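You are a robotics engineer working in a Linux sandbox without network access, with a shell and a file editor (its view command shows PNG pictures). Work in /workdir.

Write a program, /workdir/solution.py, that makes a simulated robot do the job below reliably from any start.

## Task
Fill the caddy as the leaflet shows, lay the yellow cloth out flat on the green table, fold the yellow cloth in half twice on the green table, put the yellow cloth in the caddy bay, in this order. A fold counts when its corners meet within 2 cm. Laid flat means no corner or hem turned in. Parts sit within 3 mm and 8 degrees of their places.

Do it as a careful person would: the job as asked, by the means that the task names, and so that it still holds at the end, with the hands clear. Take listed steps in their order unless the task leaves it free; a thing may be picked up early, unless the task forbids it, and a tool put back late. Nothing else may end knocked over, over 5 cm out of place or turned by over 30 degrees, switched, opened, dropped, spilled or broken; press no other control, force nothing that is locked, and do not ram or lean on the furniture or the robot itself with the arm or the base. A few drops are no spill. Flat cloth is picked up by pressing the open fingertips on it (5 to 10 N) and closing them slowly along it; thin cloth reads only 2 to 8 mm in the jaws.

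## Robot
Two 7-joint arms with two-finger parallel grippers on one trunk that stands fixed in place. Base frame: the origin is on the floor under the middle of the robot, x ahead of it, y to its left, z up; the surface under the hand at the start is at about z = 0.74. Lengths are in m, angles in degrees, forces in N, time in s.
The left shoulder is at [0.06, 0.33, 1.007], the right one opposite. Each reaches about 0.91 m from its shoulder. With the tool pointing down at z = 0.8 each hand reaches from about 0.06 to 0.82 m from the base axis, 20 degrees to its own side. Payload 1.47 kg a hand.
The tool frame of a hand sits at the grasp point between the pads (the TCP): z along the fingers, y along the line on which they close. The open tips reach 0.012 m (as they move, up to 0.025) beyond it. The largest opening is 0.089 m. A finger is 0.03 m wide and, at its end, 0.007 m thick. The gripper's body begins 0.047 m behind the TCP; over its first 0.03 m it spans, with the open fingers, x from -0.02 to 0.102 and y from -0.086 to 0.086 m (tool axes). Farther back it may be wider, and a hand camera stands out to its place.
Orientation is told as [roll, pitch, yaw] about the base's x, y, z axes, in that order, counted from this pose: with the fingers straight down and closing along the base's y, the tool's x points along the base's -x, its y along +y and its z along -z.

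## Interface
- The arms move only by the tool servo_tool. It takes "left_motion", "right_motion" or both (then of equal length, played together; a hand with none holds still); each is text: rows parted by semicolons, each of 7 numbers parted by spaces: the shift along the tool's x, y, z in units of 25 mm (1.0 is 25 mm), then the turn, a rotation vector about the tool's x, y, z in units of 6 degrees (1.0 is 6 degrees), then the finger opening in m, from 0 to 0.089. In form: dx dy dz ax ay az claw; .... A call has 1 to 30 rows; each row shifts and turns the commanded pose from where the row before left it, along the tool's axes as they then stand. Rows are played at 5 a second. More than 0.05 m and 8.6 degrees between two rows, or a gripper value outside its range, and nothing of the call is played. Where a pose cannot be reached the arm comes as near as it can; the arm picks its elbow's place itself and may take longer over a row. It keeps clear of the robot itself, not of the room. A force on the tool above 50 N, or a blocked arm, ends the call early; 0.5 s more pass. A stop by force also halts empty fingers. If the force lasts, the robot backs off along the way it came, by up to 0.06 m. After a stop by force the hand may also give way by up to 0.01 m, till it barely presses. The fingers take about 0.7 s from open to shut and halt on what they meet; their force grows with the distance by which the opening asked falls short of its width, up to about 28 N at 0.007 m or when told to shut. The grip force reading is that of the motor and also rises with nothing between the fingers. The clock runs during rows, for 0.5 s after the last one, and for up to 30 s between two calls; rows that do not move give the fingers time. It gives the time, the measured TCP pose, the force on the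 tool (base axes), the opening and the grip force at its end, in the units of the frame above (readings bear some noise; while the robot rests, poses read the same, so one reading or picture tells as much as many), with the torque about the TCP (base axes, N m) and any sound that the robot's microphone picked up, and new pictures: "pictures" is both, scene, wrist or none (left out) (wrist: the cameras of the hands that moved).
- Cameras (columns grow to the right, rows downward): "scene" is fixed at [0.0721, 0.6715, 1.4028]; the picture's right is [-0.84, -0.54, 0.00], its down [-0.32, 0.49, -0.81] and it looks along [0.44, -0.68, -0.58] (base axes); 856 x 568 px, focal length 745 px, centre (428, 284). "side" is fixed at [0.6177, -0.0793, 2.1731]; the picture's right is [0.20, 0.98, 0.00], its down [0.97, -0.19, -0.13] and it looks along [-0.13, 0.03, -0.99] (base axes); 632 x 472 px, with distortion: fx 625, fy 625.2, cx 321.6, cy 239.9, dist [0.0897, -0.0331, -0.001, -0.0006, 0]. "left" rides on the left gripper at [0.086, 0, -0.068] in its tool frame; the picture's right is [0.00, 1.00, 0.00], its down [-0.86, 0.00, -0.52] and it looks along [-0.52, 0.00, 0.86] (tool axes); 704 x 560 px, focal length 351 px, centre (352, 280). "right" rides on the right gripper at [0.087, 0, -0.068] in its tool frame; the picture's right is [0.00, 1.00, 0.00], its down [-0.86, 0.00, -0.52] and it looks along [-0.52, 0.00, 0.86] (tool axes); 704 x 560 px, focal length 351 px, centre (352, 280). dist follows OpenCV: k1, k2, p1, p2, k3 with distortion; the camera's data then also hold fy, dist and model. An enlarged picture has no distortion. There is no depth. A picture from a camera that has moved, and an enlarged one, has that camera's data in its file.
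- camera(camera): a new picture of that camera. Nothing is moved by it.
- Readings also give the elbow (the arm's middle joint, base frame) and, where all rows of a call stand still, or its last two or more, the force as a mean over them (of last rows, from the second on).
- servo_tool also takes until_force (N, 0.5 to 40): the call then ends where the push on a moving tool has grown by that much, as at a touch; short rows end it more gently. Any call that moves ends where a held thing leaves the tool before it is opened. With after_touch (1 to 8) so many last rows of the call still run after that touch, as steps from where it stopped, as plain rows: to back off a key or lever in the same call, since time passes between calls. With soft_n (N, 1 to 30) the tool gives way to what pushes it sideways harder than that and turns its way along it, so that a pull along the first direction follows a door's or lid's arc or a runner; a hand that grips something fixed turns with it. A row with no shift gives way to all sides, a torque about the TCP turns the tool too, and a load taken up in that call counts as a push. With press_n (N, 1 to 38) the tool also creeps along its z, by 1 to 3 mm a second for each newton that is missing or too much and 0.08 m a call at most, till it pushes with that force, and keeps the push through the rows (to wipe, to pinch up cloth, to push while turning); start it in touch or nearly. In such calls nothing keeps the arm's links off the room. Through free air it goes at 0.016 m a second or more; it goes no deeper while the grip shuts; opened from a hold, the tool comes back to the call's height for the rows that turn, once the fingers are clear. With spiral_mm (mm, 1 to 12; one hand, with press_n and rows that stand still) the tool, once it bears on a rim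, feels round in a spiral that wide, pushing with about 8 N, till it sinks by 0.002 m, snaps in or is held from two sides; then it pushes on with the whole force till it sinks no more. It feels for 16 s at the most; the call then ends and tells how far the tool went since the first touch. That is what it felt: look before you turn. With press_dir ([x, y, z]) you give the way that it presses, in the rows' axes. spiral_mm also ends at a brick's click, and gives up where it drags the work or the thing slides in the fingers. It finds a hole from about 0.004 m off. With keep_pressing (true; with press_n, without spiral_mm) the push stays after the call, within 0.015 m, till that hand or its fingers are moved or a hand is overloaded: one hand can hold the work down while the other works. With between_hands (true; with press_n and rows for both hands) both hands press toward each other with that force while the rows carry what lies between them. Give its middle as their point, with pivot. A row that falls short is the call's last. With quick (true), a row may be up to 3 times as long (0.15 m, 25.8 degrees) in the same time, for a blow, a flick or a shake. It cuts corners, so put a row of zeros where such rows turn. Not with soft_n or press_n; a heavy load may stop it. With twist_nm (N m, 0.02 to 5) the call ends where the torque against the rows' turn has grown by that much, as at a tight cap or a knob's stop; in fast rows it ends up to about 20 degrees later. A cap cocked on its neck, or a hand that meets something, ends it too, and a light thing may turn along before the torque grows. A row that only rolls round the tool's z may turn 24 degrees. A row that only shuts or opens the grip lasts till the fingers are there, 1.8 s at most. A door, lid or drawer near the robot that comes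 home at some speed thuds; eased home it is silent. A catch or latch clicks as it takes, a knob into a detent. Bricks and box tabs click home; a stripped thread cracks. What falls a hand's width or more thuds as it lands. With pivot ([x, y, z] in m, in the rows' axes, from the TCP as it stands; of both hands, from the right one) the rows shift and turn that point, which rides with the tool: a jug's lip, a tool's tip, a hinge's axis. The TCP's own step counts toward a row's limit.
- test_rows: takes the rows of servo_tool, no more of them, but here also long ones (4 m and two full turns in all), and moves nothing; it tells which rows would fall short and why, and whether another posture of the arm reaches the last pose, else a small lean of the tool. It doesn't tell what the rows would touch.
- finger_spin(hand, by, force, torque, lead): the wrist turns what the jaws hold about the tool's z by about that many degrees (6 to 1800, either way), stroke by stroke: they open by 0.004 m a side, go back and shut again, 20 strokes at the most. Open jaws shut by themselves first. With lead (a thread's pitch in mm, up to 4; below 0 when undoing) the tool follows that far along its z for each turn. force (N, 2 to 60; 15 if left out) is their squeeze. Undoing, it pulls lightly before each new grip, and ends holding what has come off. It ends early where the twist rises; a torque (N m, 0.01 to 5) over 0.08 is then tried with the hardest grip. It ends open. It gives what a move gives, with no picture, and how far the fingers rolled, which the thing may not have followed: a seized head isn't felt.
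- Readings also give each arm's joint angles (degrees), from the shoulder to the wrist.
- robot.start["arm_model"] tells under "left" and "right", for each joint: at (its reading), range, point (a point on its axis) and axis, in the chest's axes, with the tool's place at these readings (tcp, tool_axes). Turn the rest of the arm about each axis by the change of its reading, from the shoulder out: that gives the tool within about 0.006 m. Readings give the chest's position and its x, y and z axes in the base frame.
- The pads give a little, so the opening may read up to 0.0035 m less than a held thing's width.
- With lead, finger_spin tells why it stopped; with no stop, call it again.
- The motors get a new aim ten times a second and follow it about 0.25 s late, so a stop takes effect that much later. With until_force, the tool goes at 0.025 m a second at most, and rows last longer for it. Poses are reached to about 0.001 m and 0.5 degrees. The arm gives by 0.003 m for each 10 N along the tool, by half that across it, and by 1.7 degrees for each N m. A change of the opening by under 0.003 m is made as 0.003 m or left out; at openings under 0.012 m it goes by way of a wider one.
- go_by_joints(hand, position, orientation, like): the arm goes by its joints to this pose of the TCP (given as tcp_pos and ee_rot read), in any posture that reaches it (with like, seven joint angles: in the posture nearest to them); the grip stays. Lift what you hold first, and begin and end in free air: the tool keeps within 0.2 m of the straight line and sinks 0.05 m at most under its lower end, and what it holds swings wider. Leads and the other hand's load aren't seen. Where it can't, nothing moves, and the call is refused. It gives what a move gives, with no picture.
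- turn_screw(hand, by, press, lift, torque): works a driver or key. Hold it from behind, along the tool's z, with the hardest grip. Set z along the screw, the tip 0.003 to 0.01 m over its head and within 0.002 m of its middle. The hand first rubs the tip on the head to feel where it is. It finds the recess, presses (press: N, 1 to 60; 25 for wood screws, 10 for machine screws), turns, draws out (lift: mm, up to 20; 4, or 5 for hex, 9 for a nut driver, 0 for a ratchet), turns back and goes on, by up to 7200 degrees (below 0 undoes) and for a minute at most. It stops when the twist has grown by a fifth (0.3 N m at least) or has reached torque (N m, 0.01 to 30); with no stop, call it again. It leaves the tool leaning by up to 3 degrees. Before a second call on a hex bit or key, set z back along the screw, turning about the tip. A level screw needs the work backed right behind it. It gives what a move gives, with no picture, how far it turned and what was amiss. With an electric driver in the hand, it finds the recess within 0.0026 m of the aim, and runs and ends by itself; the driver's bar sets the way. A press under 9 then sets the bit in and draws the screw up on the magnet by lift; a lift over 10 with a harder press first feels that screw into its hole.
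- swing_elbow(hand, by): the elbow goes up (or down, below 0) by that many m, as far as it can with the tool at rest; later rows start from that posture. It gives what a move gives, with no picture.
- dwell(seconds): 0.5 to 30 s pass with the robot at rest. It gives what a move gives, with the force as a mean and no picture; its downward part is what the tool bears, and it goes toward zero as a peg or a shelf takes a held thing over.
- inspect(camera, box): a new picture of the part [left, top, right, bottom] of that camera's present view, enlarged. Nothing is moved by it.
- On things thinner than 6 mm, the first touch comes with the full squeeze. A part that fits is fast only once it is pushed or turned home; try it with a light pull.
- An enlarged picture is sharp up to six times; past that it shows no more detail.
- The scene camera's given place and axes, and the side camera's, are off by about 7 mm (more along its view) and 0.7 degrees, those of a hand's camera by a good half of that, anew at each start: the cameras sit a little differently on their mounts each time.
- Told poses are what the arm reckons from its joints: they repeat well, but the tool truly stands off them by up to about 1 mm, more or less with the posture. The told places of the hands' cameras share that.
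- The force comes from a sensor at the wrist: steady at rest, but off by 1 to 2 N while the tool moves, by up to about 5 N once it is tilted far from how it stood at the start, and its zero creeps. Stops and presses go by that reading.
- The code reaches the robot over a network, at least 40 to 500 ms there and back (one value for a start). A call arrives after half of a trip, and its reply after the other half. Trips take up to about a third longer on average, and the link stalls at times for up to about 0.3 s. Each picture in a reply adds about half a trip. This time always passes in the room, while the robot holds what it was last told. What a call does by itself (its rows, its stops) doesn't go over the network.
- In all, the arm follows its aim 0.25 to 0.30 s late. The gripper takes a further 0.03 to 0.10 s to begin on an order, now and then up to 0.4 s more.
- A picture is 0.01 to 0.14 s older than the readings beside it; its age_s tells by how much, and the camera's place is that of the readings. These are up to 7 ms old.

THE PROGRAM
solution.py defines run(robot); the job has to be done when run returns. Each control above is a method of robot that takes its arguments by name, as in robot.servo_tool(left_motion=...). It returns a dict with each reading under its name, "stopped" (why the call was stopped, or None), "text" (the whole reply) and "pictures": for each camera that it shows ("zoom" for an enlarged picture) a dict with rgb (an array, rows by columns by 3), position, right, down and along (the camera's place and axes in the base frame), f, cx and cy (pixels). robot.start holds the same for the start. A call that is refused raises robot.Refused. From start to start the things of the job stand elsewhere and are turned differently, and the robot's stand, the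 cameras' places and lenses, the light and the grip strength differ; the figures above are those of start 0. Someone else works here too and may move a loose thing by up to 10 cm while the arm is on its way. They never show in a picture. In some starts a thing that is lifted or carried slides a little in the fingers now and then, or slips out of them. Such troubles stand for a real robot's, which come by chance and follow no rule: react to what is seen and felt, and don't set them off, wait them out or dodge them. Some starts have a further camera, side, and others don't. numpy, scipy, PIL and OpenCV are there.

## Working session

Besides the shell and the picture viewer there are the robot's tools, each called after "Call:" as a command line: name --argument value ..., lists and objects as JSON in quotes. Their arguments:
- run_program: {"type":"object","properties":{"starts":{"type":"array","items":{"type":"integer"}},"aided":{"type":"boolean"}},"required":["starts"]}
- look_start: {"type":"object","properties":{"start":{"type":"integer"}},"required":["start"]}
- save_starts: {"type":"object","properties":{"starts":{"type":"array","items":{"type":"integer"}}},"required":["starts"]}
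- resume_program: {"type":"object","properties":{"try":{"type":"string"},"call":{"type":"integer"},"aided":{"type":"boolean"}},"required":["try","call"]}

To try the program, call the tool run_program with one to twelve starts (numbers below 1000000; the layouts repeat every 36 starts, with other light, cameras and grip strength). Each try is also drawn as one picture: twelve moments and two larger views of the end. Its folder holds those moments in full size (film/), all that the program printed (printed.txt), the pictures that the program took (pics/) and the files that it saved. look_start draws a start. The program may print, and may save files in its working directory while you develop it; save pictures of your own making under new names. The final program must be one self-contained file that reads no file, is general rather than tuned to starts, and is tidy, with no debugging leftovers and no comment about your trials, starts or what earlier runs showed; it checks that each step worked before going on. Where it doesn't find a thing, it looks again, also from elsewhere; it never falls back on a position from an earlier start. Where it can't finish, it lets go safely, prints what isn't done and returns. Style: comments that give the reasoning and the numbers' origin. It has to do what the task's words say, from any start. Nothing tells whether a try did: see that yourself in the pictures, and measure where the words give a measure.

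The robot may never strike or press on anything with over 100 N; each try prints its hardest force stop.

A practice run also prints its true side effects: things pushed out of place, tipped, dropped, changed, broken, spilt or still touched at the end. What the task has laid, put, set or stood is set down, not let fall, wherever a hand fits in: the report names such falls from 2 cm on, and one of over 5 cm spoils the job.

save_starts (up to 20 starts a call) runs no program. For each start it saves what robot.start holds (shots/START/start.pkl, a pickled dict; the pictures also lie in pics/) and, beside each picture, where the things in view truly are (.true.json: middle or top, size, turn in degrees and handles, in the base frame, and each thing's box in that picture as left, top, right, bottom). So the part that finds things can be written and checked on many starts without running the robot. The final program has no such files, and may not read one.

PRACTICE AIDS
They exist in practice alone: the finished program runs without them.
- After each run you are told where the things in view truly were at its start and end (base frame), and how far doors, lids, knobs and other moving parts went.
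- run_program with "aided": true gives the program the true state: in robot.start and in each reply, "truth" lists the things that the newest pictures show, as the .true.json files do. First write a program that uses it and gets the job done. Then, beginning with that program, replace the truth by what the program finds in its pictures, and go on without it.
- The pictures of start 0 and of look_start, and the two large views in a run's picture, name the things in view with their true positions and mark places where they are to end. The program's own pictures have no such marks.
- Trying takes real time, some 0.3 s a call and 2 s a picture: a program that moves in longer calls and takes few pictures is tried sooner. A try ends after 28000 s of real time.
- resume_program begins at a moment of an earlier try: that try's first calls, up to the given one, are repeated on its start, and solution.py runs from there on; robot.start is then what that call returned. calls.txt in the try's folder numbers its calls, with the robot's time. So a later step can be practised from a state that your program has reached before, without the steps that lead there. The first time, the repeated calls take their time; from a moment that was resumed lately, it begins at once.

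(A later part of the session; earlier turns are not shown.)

```bash
cd /workdir; cat src/80_handle.py
```

```text
# ---------------------------------------------------------------- holding the cloth

LAYER = 0.0017      # a pressed layer, measured by touch
HANG = 0.33         # fingertips this high above the table let the cloth hang free from two corners


def holding(bench, hand, xy, height, yaw, lean=(0, 0)):
    """The pose with the fingertips so high above this place that is in reach and clear of
    things, leaning out no more than it has to."""
    points = hand_points(0.0)
    for angle, aside in product(range(0, 69, 4), (0, -25, 25)):
        pose = Pose((0, 0), 0, yaw, lean + angle * towards(azimuth(hand, xy) + aside))
        pose = pose.shifted(lifted(xy, 0) - pose.world((0, 0, TIP)))
        pose = pose.shifted((0, 0, TABLE + height - pose.world(points)[:, 2].min()))
        if stretch_of(hand, pose) < ARM - 0.02 and bench.clearance(pose.world(points)) > 0.008:
            return pose
    raise Trouble("a place for the cloth is out of reach")


def arms_apart(bench, poses):
    """The gap between the two arms at these poses, each covered with a row of balls."""
    balls = []
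    for hand, pose in poses.items():
        joints = bench.posture(hand, pose)
        if joints is None:
            return -np.inf
        elbow, wrist = bench.rig.arms[hand].forward(joints)[2][3:5]
        tool = pose.world([(0, 0, 0), (0, 0, -0.07), (0, 0, -0.15), (0, 0, -0.23), (0.09, 0, -0.07)])
        balls.append(np.vstack([tool, np.linspace(wrist, elbow, 4)]))
    radii = np.array([0.035, 0.062, 0.062, 0.065, 0.035, 0.06, 0.075, 0.09, 0.1])
    return (np.linalg.norm(balls[0][:, None] - balls[1], axis=2) - radii[:, None] - radii).min()


def as_ways(stations):
    return {hand: [poses[hand] for poses in stations] for hand in stations[0]}


class Pinch:
    """Where the fingers gather the cloth, the direction in which they close (into the cloth, if
    it is at the rim), and the opening from which they start. With both fingers on the cloth,
    friction draws up the top layer alone. At a hem the inner finger pins all layers and stands
    still, while the outer one, lower by a step, pushes them up against it."""

    def __init__(self, xy, across, opening, step=0.0):
        self.xy, self.across, self.opening, self.step = np.array(xy, float), unit(across), opening, step
        self.held = self.xy + (step > 0) * (opening / 2 - 0.006) * self.across

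    @classmethod
    def at_hem(cls, xy, inward, layers=1):
        """With the outer finger 5 mm off the hem."""
        return cls(xy + 0.013 * unit(inward), inward, 0.036, layers * LAYER)

    def with_step(self, step):
        return Pinch(self.xy, self.across, self.opening, step)

    @classmethod
    def choices(cls, vertex, along):
        """The pinches at a vertex, those that close most squarely to this direction first. Where
        the cloth is rolled or lies in an unknown number of layers, both fingers go on it."""
        if vertex.clean > 0.4:
            pinches = [cls.at_hem(vertex.xy + 0.02 * leg, inward) for leg, inward in vertex.legs]
            return sorted(pinches, key=lambda pinch: abs(pinch.across @ along))
        turns = [0] + sorted((40, -40), key=lambda turn: abs(turned(vertex.inward, turn) @ along))
        return [cls(vertex.xy + 0.028 * vertex.inward, turned(vertex.inward, turn), 0.04) for turn in turns]

    def tilt(self, opening):
        """The lean that makes the step; the outer fingertip, 7 mm thick, bears with its outer edge."""
        return min(np.degrees(self.step / (opening + 0.007)), 16) * self.across

    def poses(self, bench, hand):
        """The poses for it, each with its slant. A hand may slant about the line of the jaws
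        alone, since both fingertips have to bear; they then do so with a corner."""
        if self.xy[0] + (self.across[0] if self.step < 0 else -abs(self.across[0])) * self.opening / 2 < bench.front + 0.004:
            return []
        floor = BAY_FLOOR if bench.caddy.in_bay(self.xy) > 0 else TABLE
        points, found = hand_points(self.opening), []
        for yaw, slant in product(yaw_choices(hand, self.xy, heading(self.across) - 90), (0, 9, -9, 18, -18, 27, -27, 36, -36)):
            pose = Pose((0, 0), 0, yaw, slant * towards(yaw) + self.tilt(self.opening))
            pose = pose.shifted(lifted(self.xy, 0) - pose.world((np.clip(slant / 2500, -0.01, 0.01), 0, TIP)))
            pose = pose.shifted((0, 0, floor - pose.world(points)[:, 2].min()))
            if stretch_of(hand, pose.shifted((0, 0, 0.07))) < ARM - 0.012 and bench.clearance(pose.world(points)) > 0.006:
                found.append((abs(slant), pose))
        return found

    def pose(self, bench, hand, yaw):
        """The most upright pose for it near this yaw."""
        for _, pose in sorted(self.poses(bench, hand), key=lambda option: option[0] + 0.1 * abs(option[1].yaw - yaw)):
            if bench.posture(hand, pose) is not None:
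                return pose
        raise Trouble("the cloth is out of reach")

    def narrowed(self, pose, opening):
        """The pose with the inner fingertip in the same place, at another opening."""
        side = np.sign(pose.axes[:2, 1] @ self.across)
        pin = pose.world((0, side * self.opening / 2, tip_reach(self.opening)))
        pose = Pose((0, 0), 0, pose.yaw, pose.lean + self.tilt(opening) - self.tilt(self.opening))
        return pose.shifted(pin - pose.world((0, side * opening / 2, tip_reach(opening))))

    def rows(self, pose, openings):
        """Rows that move the outer finger alone. The arm follows a row later than the fingers
        do, so its part comes a row earlier."""
        poses = [self.narrowed(pose, opening) for opening in [*openings, openings[-1]]]
        return [a.row_to(b, opening) for a, b, opening in zip(poses, poses[1:], openings)]


def has_cloth(rig, hand):
    """Empty jaws read 0; a single layer reads 1.5 mm."""
    return rig.asked[hand] == 0 and rig.width(hand) > 0.0007


def check_grip(rig, hands):
    if not all(has_cloth(rig, hand) for hand in hands):
        raise Trouble("the cloth is not in the fingers")


def hover(bench, pinches, poses):
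    for hand in sorted(poses):
        bench.travel(hand, poses[hand].shifted((0, 0, 0.06)), pinches[hand].opening)


def pressing(pose):
    return {"press_n": 7, "press_dir": [float(v) for v in pose.axes.T @ (0, 0, -1)]}


def press_down(rig, hand, pose, opening):
    """Sets the fingertips down with 7 N. The push stays when its call ends."""
    rig.go({hand: pose.shifted((0, 0, 0.001))}, grip=opening, speed=0.025, until_force=5)
    rig.fingers([hand], [opening] * 3, **pressing(pose))


def feel_thickness(bench, hand, pinch, pose):
    """How much higher the inner finger bears than the outer one, felt with each of them in turn."""
    rig, heights = bench.rig, []
    for step in (0.0003, pinch.step + 0.005):
        tilted = pinch.with_step(step).pose(bench, hand, pose.yaw)
        rig.check(rig.go({hand: tilted.shifted((0, 0, 0.018))}, speed=0.1))
        press_down(rig, hand, tilted.shifted((0, 0, -0.001)), pinch.opening)
        tips = rig.pose(hand).world(hand_points(pinch.opening))
        tips = tips[((tips[:, :2] - pinch.xy) @ pinch.across > 0) == (not heights)]
        heights.append(tips[:, 2].min())
        rig.go({hand: rig.pose(hand).shifted((0, 0, 0.016))}, speed=0.1)
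    log('   THICK',1000*(heights[0]-heights[1]),1000*(heights[1]-TABLE)) #D
    return heights[0] - heights[1]


def gather(rig, pinches, poses):
    """Presses the open fingertips on the cloth with 7 N, shuts them and lifts them a little. The
    push stays when its call ends, so two hands can pin the cloth before either draws at it."""
    rig.check(rig.go({hand: pose.shifted((0, 0, 0.02)) for hand, pose in poses.items()}, speed=0.1))
    for hand, pose in poses.items():
        press_down(rig, hand, pose, pinches[hand].opening)
        log('   PRESS',hand,pinches[hand].step,pinches[hand].opening,1000*(rig.pose(hand).p[2]-pose.p[2]),float(rig.force(hand)[2]),'at',1000*cross(np.array(rig.now[hand+'_torque'])[:2],pinches[hand].across)/-max(rig.force(hand)[2],1)) #D
    for hand, pose in poses.items():
        if pinches[hand].step:
            rig.play({hand: pinches[hand].rows(pose, np.arange(pinches[hand].opening, 0.0119, -0.004))}, **pressing(pose))
    rig.fingers(list(poses), [0.0])
    log('   SHUT',[(h,rig.width(h),rig.now[h+'_grasp_force'],float(rig.force(h)[2])) for h in poses]) #D
    if ZOOM: [zoom(rig,'shut',h) for h in poses] #D
    # Friction on the table may stall the fingers; they close fully once the push is off.
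    rig.go({hand: [rig.pose(hand).shifted((0, 0, up)) for up in (0.004, 0.004, 0.022)] for hand in poses}, speed=0.05)
    rig.aim.update({hand: None for hand in poses})


def take_hold(bench, pinches, poses, deeper=0.012):
    """Pinches the cloth from above; a hand that comes up empty tries again, farther in."""
    rig, empty = bench.rig, poses
    gather(rig, pinches, poses)
    log('   GRIP',[(h,rig.width(h),rig.now[h+'_grasp_force'],pinches[h].opening,pinches[h].step,round(np.linalg.norm(poses[h].lean))) for h in poses]) #D
    for _ in range(2):
        empty = {hand: pose.shifted(lifted(deeper * pinches[hand].across, 0)) for hand, pose in empty.items() if not has_cloth(rig, hand)}
        if empty and min(bench.clearance(pose.world(hand_points(0.045))) for pose in empty.values()) > 0.002:
            for hand in empty:
                rig.fingers([hand], [pinches[hand].opening] * 2)
            gather(rig, pinches, empty)
            log('   REGRIP',[(h,rig.width(h),rig.now[h+'_grasp_force']) for h in empty]) #D
    check_grip(rig, poses)


def release(rig, hands, outward, sweep=0.025):
    """The gathered cloth stands doubled between the fingers. The front one makes way for it to
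    spring open, while the rear one stays and then strokes it flat on its way out."""
    if ZOOM: [zoom(rig,'laid',h) for h in hands] #D
    rig.fingers(hands, [0.014] * 3)
    for ahead, up, opening in ((0.015, tip_reach(0.04) - TIP, 0.04), (sweep, 0, 0.04), (0, 0.05, 0.055)):
        rig.go({hand: rig.commanded(hand).shifted(lifted(ahead * outward, up)) for hand in hands}, grip=opening,
               speed=0.05 if ahead else 0.12, settle=ahead < 0.02)
        if ZOOM and ahead: [zoom(rig,'rel',h) for h in hands] #D


def stand_back(bench):
    """The right hand waits above the caddy's bay, out of the left camera's way."""
    xy = bench.caddy.xy + (-0.12, -0.08)
    if bench.rig.pose("right").p[1] > xy[1] + 0.03:
        bench.travel("right", reaching("right", xy, 0.96, np.clip(bench.rig.pose("right").yaw, -270, -60), 0.04))


def trail(bench, hand):
    """Lets the cloth hang from one hand and lays it out towards the caddy, so that the held point
    comes to lie where the right hand reaches it. Gives that place."""
    rig, end = bench.rig, np.array([bench.front + 0.17, bench.caddy.xy[1] + 0.22])
    # By one corner it hangs 0.38 m long. The last 0.08 m drag it, which unrolls a tucked-in tip.
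    course = ((0.46, 0.42), (0.45, 0.39), (0.33, 0.31), (0.16, 0.14), (0.03, 0.03), (0, 0.006))
    yaw, now = 180 if hand == "left" else -180, rig.pose(hand)
    for share in (1, 0.7, 0.4, 0.1):
        try:
            up = holding(bench, hand, np.maximum(now.p[:2], (bench.front + 0.06, -1)), max(0.25, now.p[2] - TABLE - TIP), now.yaw)
            way = [up] + [holding(bench, hand, end + (0, share * behind), height, yaw) for behind, height in course]
        except Trouble:
            continue
        rig.check(rig.go({hand: way}, speed=0.2))
        release(rig, [hand], towards(-90))
        return end
    raise Trouble("there is no room to lay the cloth")


def put_down(bench):
    """After a mishap: lays down what either hand still holds, and lets go."""
    rig = bench.rig
    hands = [hand for hand in SHOULDER if has_cloth(rig, hand)]
    if hands and rig.pose(hands[0]).p[2] > TABLE + 0.08:
        try:
            if hands[0] == "left":
                rig.fingers(["right"], [0.03] * 2)
                stand_back(bench)
            else:
                park(bench, "left")
            trail(bench, hands[0])
        except Trouble:
            pass
    for hand in SHOULDER:
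        if has_cloth(rig, hand):
            rig.go({hand: rig.pose(hand).at(TABLE + TIP + 0.01)}, speed=0.025, until_force=4)
            rig.fingers([hand], [0.03] * 3)
            rig.go({hand: rig.pose(hand).shifted((0, 0, 0.06))})


# ---------------------------------------------------------------- laying it flat

def square_round(outline):
    """The corners of the square that the cloth would cover with its turned-in parts opened. Where
    that is not plain, it is the far hem that is missing, as that was held last."""
    def corners(x):
        return x[:2] + turned(SIDE / 2 * np.array([(-1, -1), (1, -1), (1, 1), (-1, 1)]), x[2])

    def misfit(x):
        outside = np.abs(turned(outline.points[::4] - x[:2], -x[2])).max(1) - SIDE / 2
        return np.log1p((outside / 0.003) ** 2).clip(0, 2.5).mean() + 100 * np.maximum(outside - 0.003, 0).mean() - 5 * x[0]

    box = np.float64(cv2.boxPoints(cv2.minAreaRect(np.float32(outline.points))))
    starts = [(*(b + SIDE / 2 * (unit(a - b) + unit(c - b))), heading(a - b)) for a, b, c in zip(box, np.roll(box, 1, 0), np.roll(box, 2, 0))]
    fits = [minimize(misfit, x, method="Nelder-Mead", options={"initial_simplex": x + np.diag([0.004, 0.004, 2, 0])[:, :3], "xatol": 0.01, "fatol": 1e-3})
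            for x in np.array(starts)]
    return corners(min(fits, key=lambda fit: fit.fun).x)


def flaws_of(outline):
    """The places at which cloth is missing from that square, the deepest first: how deep, the
    point of the outline there, and the direction outward."""
    corners, flaws = square_round(outline), []
    for a, b in zip(corners, np.roll(corners, 1, 0)):
        for place in (a + t * (b - a) for t in (0, 0.2, 0.5, 0.8)):
            rim = outline.points[np.linalg.norm(outline.points - place, axis=1).argmin()]
            if outline.depth(place) < 0:
                # A small gap tells little of its direction; that is then outward from the middle.
                flaws.append((np.linalg.norm(place - rim), rim, unit(place - rim + 0.05 * (place - corners.mean(0)))))
    return sorted(flaws, key=lambda flaw: -flaw[0])


def smooth_out(bench, depth, rim, outward):
    """One finger pins the cloth behind a flap that lies on top of it. The other one glides
    outward just above the cloth, rolls the flap open and irons its crease."""
    rig, opening = bench.rig, min(2 * depth + 0.05, 0.084)
    stroke = Pinch(rim + (opening / 2 - depth - 0.035) * outward, -outward, opening, -0.0006)
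    pose = stroke.pose(bench, "left", 180)
    first = stroke.narrowed(pose, 0.014)
    bench.travel("left", first.shifted((0, 0, 0.04)), 0.014)
    rig.check(rig.go({"left": first.shifted((0, 0, 0.014))}))
    press_down(rig, "left", first, 0.014)
    if ZOOM: zoom(bench,'pin') #D
    rig.play({"left": stroke.rows(pose, np.linspace(0.014, opening, int(opening / 0.005)))}, **pressing(first))
    if ZOOM: zoom(bench,'spread') #D
    rig.go({"left": rig.pose("left").shifted((0, 0, 0.05))}, grip=opening)


def smoothed(bench, outline):
    """Strokes out the flaws of a cloth that is at least three quarters open, for as long as that
    helps; it can't help what is tucked under. Gives the new outline."""
    def missing(flaws):
        return sum(depth for depth, _, _ in flaws)

    flaws = flaws_of(outline) if outline.area > 0.75 * SIDE ** 2 else []
    for _ in range(4):
        done = []
        for depth, rim, outward in flaws:
            if depth > 0.007 and len(done) < 3 and all(np.linalg.norm(rim - other) > 0.07 for other in done):
                try:
                    smooth_out(bench, depth, rim, outward)
                    done.append(rim)
                except Trouble as trouble:
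                    log('TROUBLE smooth',str(trouble)) #D
                    continue
        if not done:
            break
        show(outline,'smooth',[Pinch(r,(1,0),0.004) for r in done]) #D
        before, outline = missing(flaws), look_at_cloth(bench)
        flaws = flaws_of(outline)
        state(outline,'s') #D
        if outline.is_flat() or missing(flaws) > 0.85 * before:
            break
    return outline


def rate_corners(outline, held):
    """Rates from 0 to 1 how surely each vertex is a true corner: by its look, by the rating that
    it had when it was last held, and by having hung lowest, which only a corner can do."""
    for vertex in outline.vertices:
        vertex.corner = vertex.clean
    for xy, corner in held:
        vertex = min(outline.vertices, key=lambda v: np.linalg.norm(v.xy - xy) + 3e-4 * v.angle)
        if np.linalg.norm(vertex.xy - xy) < 0.07:
            vertex.corner = max(vertex.corner, 0.7 * corner)
    if held:
        vertex = max(outline.vertices, key=lambda v: min(np.linalg.norm(v.xy - xy) for xy, _ in held))
        vertex.corner = 0.5 + 0.5 * vertex.corner


def drag_out(bench, outline, tried):
    """Lifts the cloth by its most promising tip and lays it out from there."""
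    def promise(vertex):
        again = sum(np.linalg.norm(vertex.xy - xy) < 0.03 for xy in tried)
        return np.linalg.norm(vertex.xy - outline.points.mean(0)) + 0.06 * vertex.corner - 3e-4 * vertex.angle - 0.02 * again

    for vertex in sorted(outline.vertices, key=promise, reverse=True):
        for pinch in Pinch.choices(vertex, left_of(vertex.inward)):
            try:
                poses = {"left": pinch.pose(bench, "left", 180)}
            except Trouble:
                continue
            tried.append(vertex.xy)
            show(outline,'drag',[pinch]) #D
            hover(bench, {"left": pinch}, poses)
            take_hold(bench, {"left": pinch}, poses)
            return [(trail(bench, "left"), vertex.corner)]
    raise Trouble("the cloth is out of reach")


def abreast(bench, right, across, height, yaws, leans=None):
    """Poses for both hands, the left one so far across from the right one. Under 0.22 m apart
    the left hand leans away from the right one's camera."""
    leans = leans or dict.fromkeys(SHOULDER, np.zeros(2))
    away = unit(across) * np.clip(450 * (0.22 - np.linalg.norm(across)), 0, 30)
    return {"right": holding(bench, "right", right, height, yaws["right"], leans["right"]),
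            "left": holding(bench, "left", np.add(right, across), height, yaws["left"], leans["left"] - away)}


def lane(bench, corner):
    """Where the right hand lays the cloth: its y, and the x at which it ends. Unless that hand
    holds a corner, up to 0.08 m of cloth spread beyond it, towards the caddy."""
    def cost(option):
        aside, ahead = option
        try:
            lean = holding(bench, "right", (bench.front + ahead + 0.04, bench.caddy.xy[1] + aside), 0.003, -90).lean
        except Trouble:
            return np.inf
        # The leaflet must leave room for both hands' last stroke.
        stroke = [Pose((bench.front + ahead + 0.04, bench.caddy.xy[1] + aside + y), TABLE + TIP, -90) for y in np.arange(0.03, 0.39, 0.07)]
        cramped = min(bench.clearance(pose.world(hand_points(0.04))) for pose in stroke) < 0.006
        return 0.003 * max(np.linalg.norm(lean) - 28, 0) + cramped - ahead - 0.6 * aside

    aside, ahead = min(product((0.185, 0.205) if corner > 0.6 else (0.2, 0.23, 0.26), (0.275, 0.29, 0.305, 0.315)), key=cost)
    return bench.caddy.xy[1] + aside, bench.front + ahead


class Lift:
    """Both hands take the cloth up from their pinches and turn it till it hangs across the
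    table's front edge."""

    def __init__(self, pinches, poses, ends):
        self.pinches, self.poses, self.ends = pinches, poses, ends
        self.middle, self.across = (pinches["left"].held + pinches["right"].held) / 2, pinches["left"].held - pinches["right"].held
        # What the fingers gather along the line between the hands is missing from the span.
        along = unit(self.across)
        self.across -= along * sum(0.003 + 0.02 * abs(pinch.across @ along) * (pinch.step == 0) for pinch in pinches.values())
        self.span, self.turn = np.linalg.norm(self.across), wrap(90 - heading(self.across))
        # The right hand's camera has to point away from the tall parts in the caddy.
        self.yaws = {"right": -90, "left": min((90, 270), key=lambda yaw: abs(yaw - poses["left"].yaw - self.turn))}
        self.twist = sum(abs(poses[hand].yaw + self.turn - self.yaws[hand]) for hand in poses)

    def stations(self, bench, y):
        first, last = self.middle, np.array([max(bench.front + 0.05, 0.3), y + self.span / 2])
        stations = []
        for t, height in ((0, 0.08), (0.15, 0.2), (0.4, 0.29), (0.7, HANG), (1, HANG)):
            across = turned(self.across, t * self.turn)
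            yaws = {hand: (1 - t) * pose.yaw + t * self.yaws[hand] for hand, pose in self.poses.items()}
            leans = {hand: max(0, 1 - 1.5 * t) * pose.lean for hand, pose in self.poses.items()}
            stations.append(abreast(bench, first + t * (last - first) - across / 2, across, height, yaws, leans))
            if arms_apart(bench, stations[-1]) < 0.01:
                raise Trouble("the arms would meet")
        return stations


def edges_of(outline):
    """The nearly straight pieces of the outline that are long enough to lift the cloth by, with
    their worth, the best first. A whole hem from corner to corner is worth most."""
    edges = []
    for a, b in product(outline.vertices, repeat=2):
        length = np.linalg.norm(b.xy - a.xy)
        if 0.19 < length < SIDE + 0.025:
            stray = np.abs(cross(unit(b.xy - a.xy), outline.stretch(a.index, b.index) - a.xy)).max()
            if stray < 0.04:
                whole = np.exp(-((length - SIDE) / 0.02) ** 2) * max(a.corner, b.corner)
                worth = sum(v.corner + 0.3 * (v.angle < 110) for v in (a, b)) + 0.4 * whole + min(length, SIDE) / 0.2 - stray / 0.03
                edges.append((worth, a, b))
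    return sorted(edges, key=lambda edge: -edge[0])


def plan_lift(bench, right, left):
    """The handiest way to lift the cloth by these two vertices, with its stations and lane, or None."""
    lifts = []
    if left.xy[1] - right.xy[1] > -0.07:
        # In degrees of the wrists' twist: a second choice of pinch costs 200, a degree of slant 6.
        holds = [[(200 * rank + 6 * slant, pinch, pose) for rank, pinch in enumerate(Pinch.choices(vertex, unit(left.xy - right.xy)))
                  for slant, pose in pinch.poses(bench, hand)] for hand, vertex in (("right", right), ("left", left))]
        for r, l in product(*holds):
            lift = Lift({"right": r[1], "left": l[1]}, {"right": r[2], "left": l[2]}, {"right": right, "left": left})
            lifts.append((r[0] + l[0] + lift.twist, lift))
    for _, lift in sorted(lifts, key=lambda option: option[0])[:150]:
        if arms_apart(bench, lift.poses) > 0.01:
            y, last = lane(bench, lift.ends["right"].corner)
            try:
                return lift, lift.stations(bench, y), y, last
            except Trouble:
                continue
    return None


def lay_out(bench, lift, stations, y, last):
    """Hangs the cloth between both hands and draws it over the table's front edge onto the table,
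    which smooths out all that trails behind the hands."""
    rig, span = bench.rig, lift.span
    hover(bench, lift.pinches, lift.poses)
    take_hold(bench, lift.pinches, lift.poses)
    rig.check(rig.go(as_ways(stations), speed=0.2))
    check_grip(rig, SHOULDER)
    right, left = lift.ends["right"], lift.ends["left"]
    if min(right.clean, left.clean) < 0.4 or np.linalg.norm(right.xy - left.xy) < SIDE - 0.015:
        # There may be slack between such holds, up to the cloth's diagonal.
        rig.go({"left": rig.commanded("left").shifted((0, 0.38 - span, 0))}, speed=0.025, until_force=3)
        span = rig.pose("left").world((0, 0, TIP))[1] - y - 0.008
        log('   STRETCH',lift.span,span) #D
        check_grip(rig, SHOULDER)
    first = max(bench.front - 0.03, 0.25)
    course = ((first, HANG), (first, HANG - 0.06), (first + 0.05, HANG - 0.12), (last - 0.08, 0.045), (last - 0.02, 0.012))
    way = [abreast(bench, (x, y), (0, span), height, lift.yaws) for x, height in course]
    # The hands end with the lean that their last stroke needs.
    way.append({hand: pose.shifted((-0.04, 0, 0)) for hand, pose in abreast(bench, (last + 0.04, y), (0, span), 0.0035, lift.yaws).items()})
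    rig.check(rig.go(as_ways(way), speed=0.15))
    log('   LAID',[rig.width(h) for h in SHOULDER],[rig.pose(h).lean for h in SHOULDER],[rig.is_at(h,way[-1][h]) for h in SHOULDER],y-bench.caddy.xy[1],last-bench.front) #D
    release(rig, list(SHOULDER), towards(0))
    return [(np.array([last, y]), right.corner), (np.array([last, y + span]), left.corner)]


def lay_flat(bench, good_enough):
    """Lifts and lays the cloth, each time by better holds, till it lies as a whole square."""
    held, tried, idle, best = [], [], 0, 0
    for _ in range(ROUNDS):
        try:
            stand_back(bench)
        except Trouble as trouble:
            log('TROUBLE SB',str(trouble)); print('!SB',end=' ') #D
            rig = bench.rig
            rig.fingers(list(SHOULDER), [0.07] * 3)
            stand_back(bench)
        outline = look_at_cloth(bench)
        state(outline) #D
        outline = smoothed(bench, outline)
        if outline.is_flat() and good_enough(outline):
            show(outline,'flat') #D
            return outline
        rate_corners(outline, held)
        # Some ways of lying double come back after every lift; a drag by one tip gets out of them.
        idle = 0 if outline.area > best + 0.003 else idle + 1
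        best = max(best, outline.area)
        edges = edges_of(outline)[:6] if outline.area > 0.026 and (idle < 3 or outline.area > 0.07) else []
        try:
            # With the later vertex in the right hand the cloth lands on its other face, which
            # brings up what is tucked under, within reach of the strokes.
            holds = [(worth + 0.4 * (right is b and outline.area > 0.065), right, left) for worth, a, b in edges for right, left in ((a, b), (b, a))]
            plan = next(filter(None, (plan_lift(bench, *hold[1:]) for hold in sorted(holds, key=lambda hold: -hold[0]))), None)
            log('   EDGES',[('%.2f'%w,a.xy.round(2).tolist(),b.xy.round(2).tolist(),'*'*bool(plan and {a,b}==set(plan[0].ends.values()))) for w,a,b in edges]) #D
            if plan:
                show(outline,'lift',plan[0].pinches.values()) #D
                held = lay_out(bench, *plan)
            else:
                held, best = drag_out(bench, outline, tried), 0
        except Trouble as trouble:
            log('TROUBLE',str(trouble)); print('!',str(trouble)[:24],end=' ') #D
            put_down(bench)
    raise Trouble("it did not come to lie flat")
```

```bash
cd /workdir; cat src/85_fold.py; cat exp4.py
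```

```text
# ---------------------------------------------------------------- folding it and putting it away

def corners_from(outline, direction):
    """The outline's four corners, anticlockwise; the first two end the side that faces this way."""
    corners = outline.quad()[0]
    return np.roll(corners, -np.argmax((corners + np.roll(corners, -1, 0)) @ direction), 0)


class Carry:
    """Takes hold of cloth that lies neatly, carries the held part along a way that is planned
    beforehand, and lets go with a stroke in this direction."""

    def __init__(self, bench, pinches, poses, way, direction, sweep):
        self.pinches, self.poses, self.way, self.direction, self.sweep = pinches, poses, way, direction, sweep
        if len(pinches) == 2 and min(arms_apart(bench, poses) for poses in [poses] + way) < 0.01:
            raise Trouble("the arms would meet")

    def make(self, bench, outline):
        rig, hand = bench.rig, min(self.pinches)
        show(outline,'carry',self.pinches.values()) #D
        hover(bench, self.pinches, self.poses)
        if not outline.agrees_with(rig.look(hand), self.pinches[hand].xy):
            raise Trouble("the cloth is not where it was")
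        pinch = self.pinches[hand]
        if pinch.step > LAYER:
            # The outer finger must skim the table, or the lowest layer slips under it.
            self.pinches[hand] = pinch.with_step(feel_thickness(bench, hand, pinch, self.poses[hand]) - SKIM)
            self.poses[hand] = self.pinches[hand].pose(bench, hand, self.poses[hand].yaw)
        take_hold(bench, self.pinches, self.poses, 0.002)
        for part in (self.way[:2], self.way[2:]):
            rig.check(rig.go(as_ways(part), speed=0.1, settle=1))
            check_grip(rig, self.pinches)
            if hand=='left' and len(self.pinches)==1: watch(bench,'held',hand) #D
        release(rig, list(self.pinches), self.direction, self.sweep)


def first_fold(bench, outline):
    """Both hands take the cloth up along its middle line, so that the halves hang side by side
    with their corners together, and lay it down with that line leading."""
    near_left, near_right, far_right, far_left = corners_from(outline, towards(180))
    right, left = (near_right + far_right) / 2, (near_left + far_left) / 2
    along = unit(left - right)
    direction = left_of(along)
    pinches = {"right": Pinch(right + 0.02 * along, direction, 0.036), "left": Pinch(left - 0.02 * along, direction, 0.036)}
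    poses = {"right": pinches["right"].pose(bench, "right", -90), "left": pinches["left"].pose(bench, "left", 270)}
    # A half hangs 0.13 m below the fingertips. The last 0.03 m drag it straight. The strip is to
    # end abreast of the caddy's bay, and square to it.
    end = np.array([bench.front + 0.103, max((left[1] + right[1]) / 2, bench.caddy.xy[1] + 0.325)])
    course = ((0.18, 0.15), (0.16, 0.13), (0.1, 0.085), (0.04, 0.03), (0, 0.006))
    half, turn = np.linalg.norm(pinches["left"].xy - pinches["right"].xy) / 2, wrap(90 - heading(along))
    way = [{hand: holding(bench, hand, pinches[hand].xy, 0.12, pose.yaw, pose.lean) for hand, pose in poses.items()}]
    way += [{hand: holding(bench, hand, end + (back, side * half), height, poses[hand].yaw + turn)
             for hand, side in (("right", -1), ("left", 1))} for back, height in course]
    return Carry(bench, pinches, poses, way, towards(180), 0.025)


def second_fold(bench, outline):
    """Two hands don't fit side by side on the strip, but it is stiff enough to be turned over
    by the middle of its end. That leaves the new fold facing the caddy."""
    a, b, c, d = corners_from(outline, towards(-90))
    pinch, direction = Pinch.at_hem((a + b) / 2, left_of(b - a), 2), left_of(unit(c - d))
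    pose = pinch.pose(bench, "left", 180)
    # The fingers hold it as far from its end as the inner one stood, less the last closing.
    held = pinch.opening - 0.005
    first, last = (a + b) / 2 + held * pinch.across, (c + d) / 2 - (held - 0.002) * direction
    turn = wrap(heading(direction) - heading(pinch.across))
    # The arch stays inside the half circle that the free cloth allows, so the lower half is not drawn.
    way = [{"left": holding(bench, "left", first + t * (last - first), height, pose.yaw + t * turn)}
           for t, height in ((0.15, 0.065), (0.5, 0.09), (0.8, 0.06), (0.97, 0.018), (1, 0.009))]
    return Carry(bench, {"left": pinch}, {"left": pose}, way, direction, 0.04)


def layers_at(bench, hand, corner, inward):
    """How many layers reach to within 14 mm of this corner of the outline, told by touch."""
    probe = Pinch(corner - 0.011 * unit(inward), inward, 0.036, 4 * LAYER)
    pose = probe.pose(bench, hand, mid_yaw(hand, corner))
    hover(bench, {hand: probe}, {hand: pose})
    return feel_thickness(bench, hand, probe, pose) / LAYER


def can_fold(bench, outline):
    try:
        return bool(first_fold(bench, outline))
    except Trouble:
        return False


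def into_bay(bench, outline, hand):
    """Takes the folded cloth by its closed edge, which holds all four layers, and draws it low
    over the caddy's wall into the bay, so that it trails flat behind the hand."""
    caddy = bench.caddy
    a, b = corners_from(outline, towards(-90))[:2]
    pinch = Pinch.at_hem((a + b) / 2, left_of(unit(b - a)), 4)
    pose = pinch.pose(bench, hand, 180 if hand == "left" else -180)
    yaw = pose.yaw + wrap(caddy.angle - pose.yaw, 180)
    # The hand ends 0.075 m short of the far wall, which leaves room for its last stroke.
    course = ((0.17, 0.07), (0.09, 0.07), (0.02, 0.055), (-0.03, 0.028), (-0.041, 0.016))
    way = [holding(bench, hand, pinch.xy, 0.045, pose.yaw)]
    way += [holding(bench, hand, caddy.world(BAY_MIDDLE + (0, y)), height, yaw) for y, height in course]
    return Carry(bench, {hand: pinch}, {hand: pose}, [{hand: pose} for pose in way], towards(caddy.angle - 90), 0.015)

ROUNDS=9
def look_folded(bench,near,tag,z=TABLE+0.005,hand='left',d=0.4):
    if hand=='left': stand_back(bench)
    o=look_at_cloth(bench,near,d,z,hand); gaps(o,tag); return o
def feel(bench,hand,c,inward):
    try: print('L%.1f'%layers_at(bench,hand,c,inward),end=' ')
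    except Trouble as t: print('L?',end=' ')
def run(robot):
    global SPY,VAR,SKIM
    SPY=robot=Spy(robot); VAR=layout(); SKIM=0.0002
    try:
        bench=cloth_bench(robot); c=bench.caddy.xy
        o=lay_flat(bench,lambda o:can_fold(bench,o))
        first_fold(bench,o).make(bench,o); o=look_folded(bench,np.array([bench.front+0.16,c[1]+0.33]),'F1')
        q=corners_from(o,towards(0)); feel(bench,'left',q[0]+0.003*unit(q[1]-q[0]),q[3]-q[0]); feel(bench,'left',q[1]+0.003*unit(q[0]-q[1]),q[2]-q[1])
        second_fold(bench,o).make(bench,o); near=np.array([bench.front+0.16,c[1]+0.4]); o=look_folded(bench,near,'F2',d=0.3)
        if VAR%2:
            show(o,'f2'); q=corners_from(o,towards(90)); smooth_out(bench,0.015,q[0]+0.015*unit(q[2]-q[0]),unit(q[0]-q[2])); o=look_folded(bench,near,'F2s',d=0.3)
        q=corners_from(o,towards(90)); feel(bench,'left',q[0],q[3]-q[0])
        h='left' if c[1]>-0.25 else 'right'; plan=into_bay(bench,o,h); park(bench,'right' if h=='left' else 'left')
        plan.make(bench,o); o=look_at_cloth(bench,bench.caddy.world(BAY_MIDDLE),0.34,BAY_FLOOR+0.005,h); gaps(o,'BAY'); show(o,'bay')
        q=corners_from(o,towards(90)); feel(bench,h,q[0]+0.015*unit(q[1]-q[0]),q[3]-q[0])
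    except Trouble as t: print('TROUBLE',t); put_down(bench)
```

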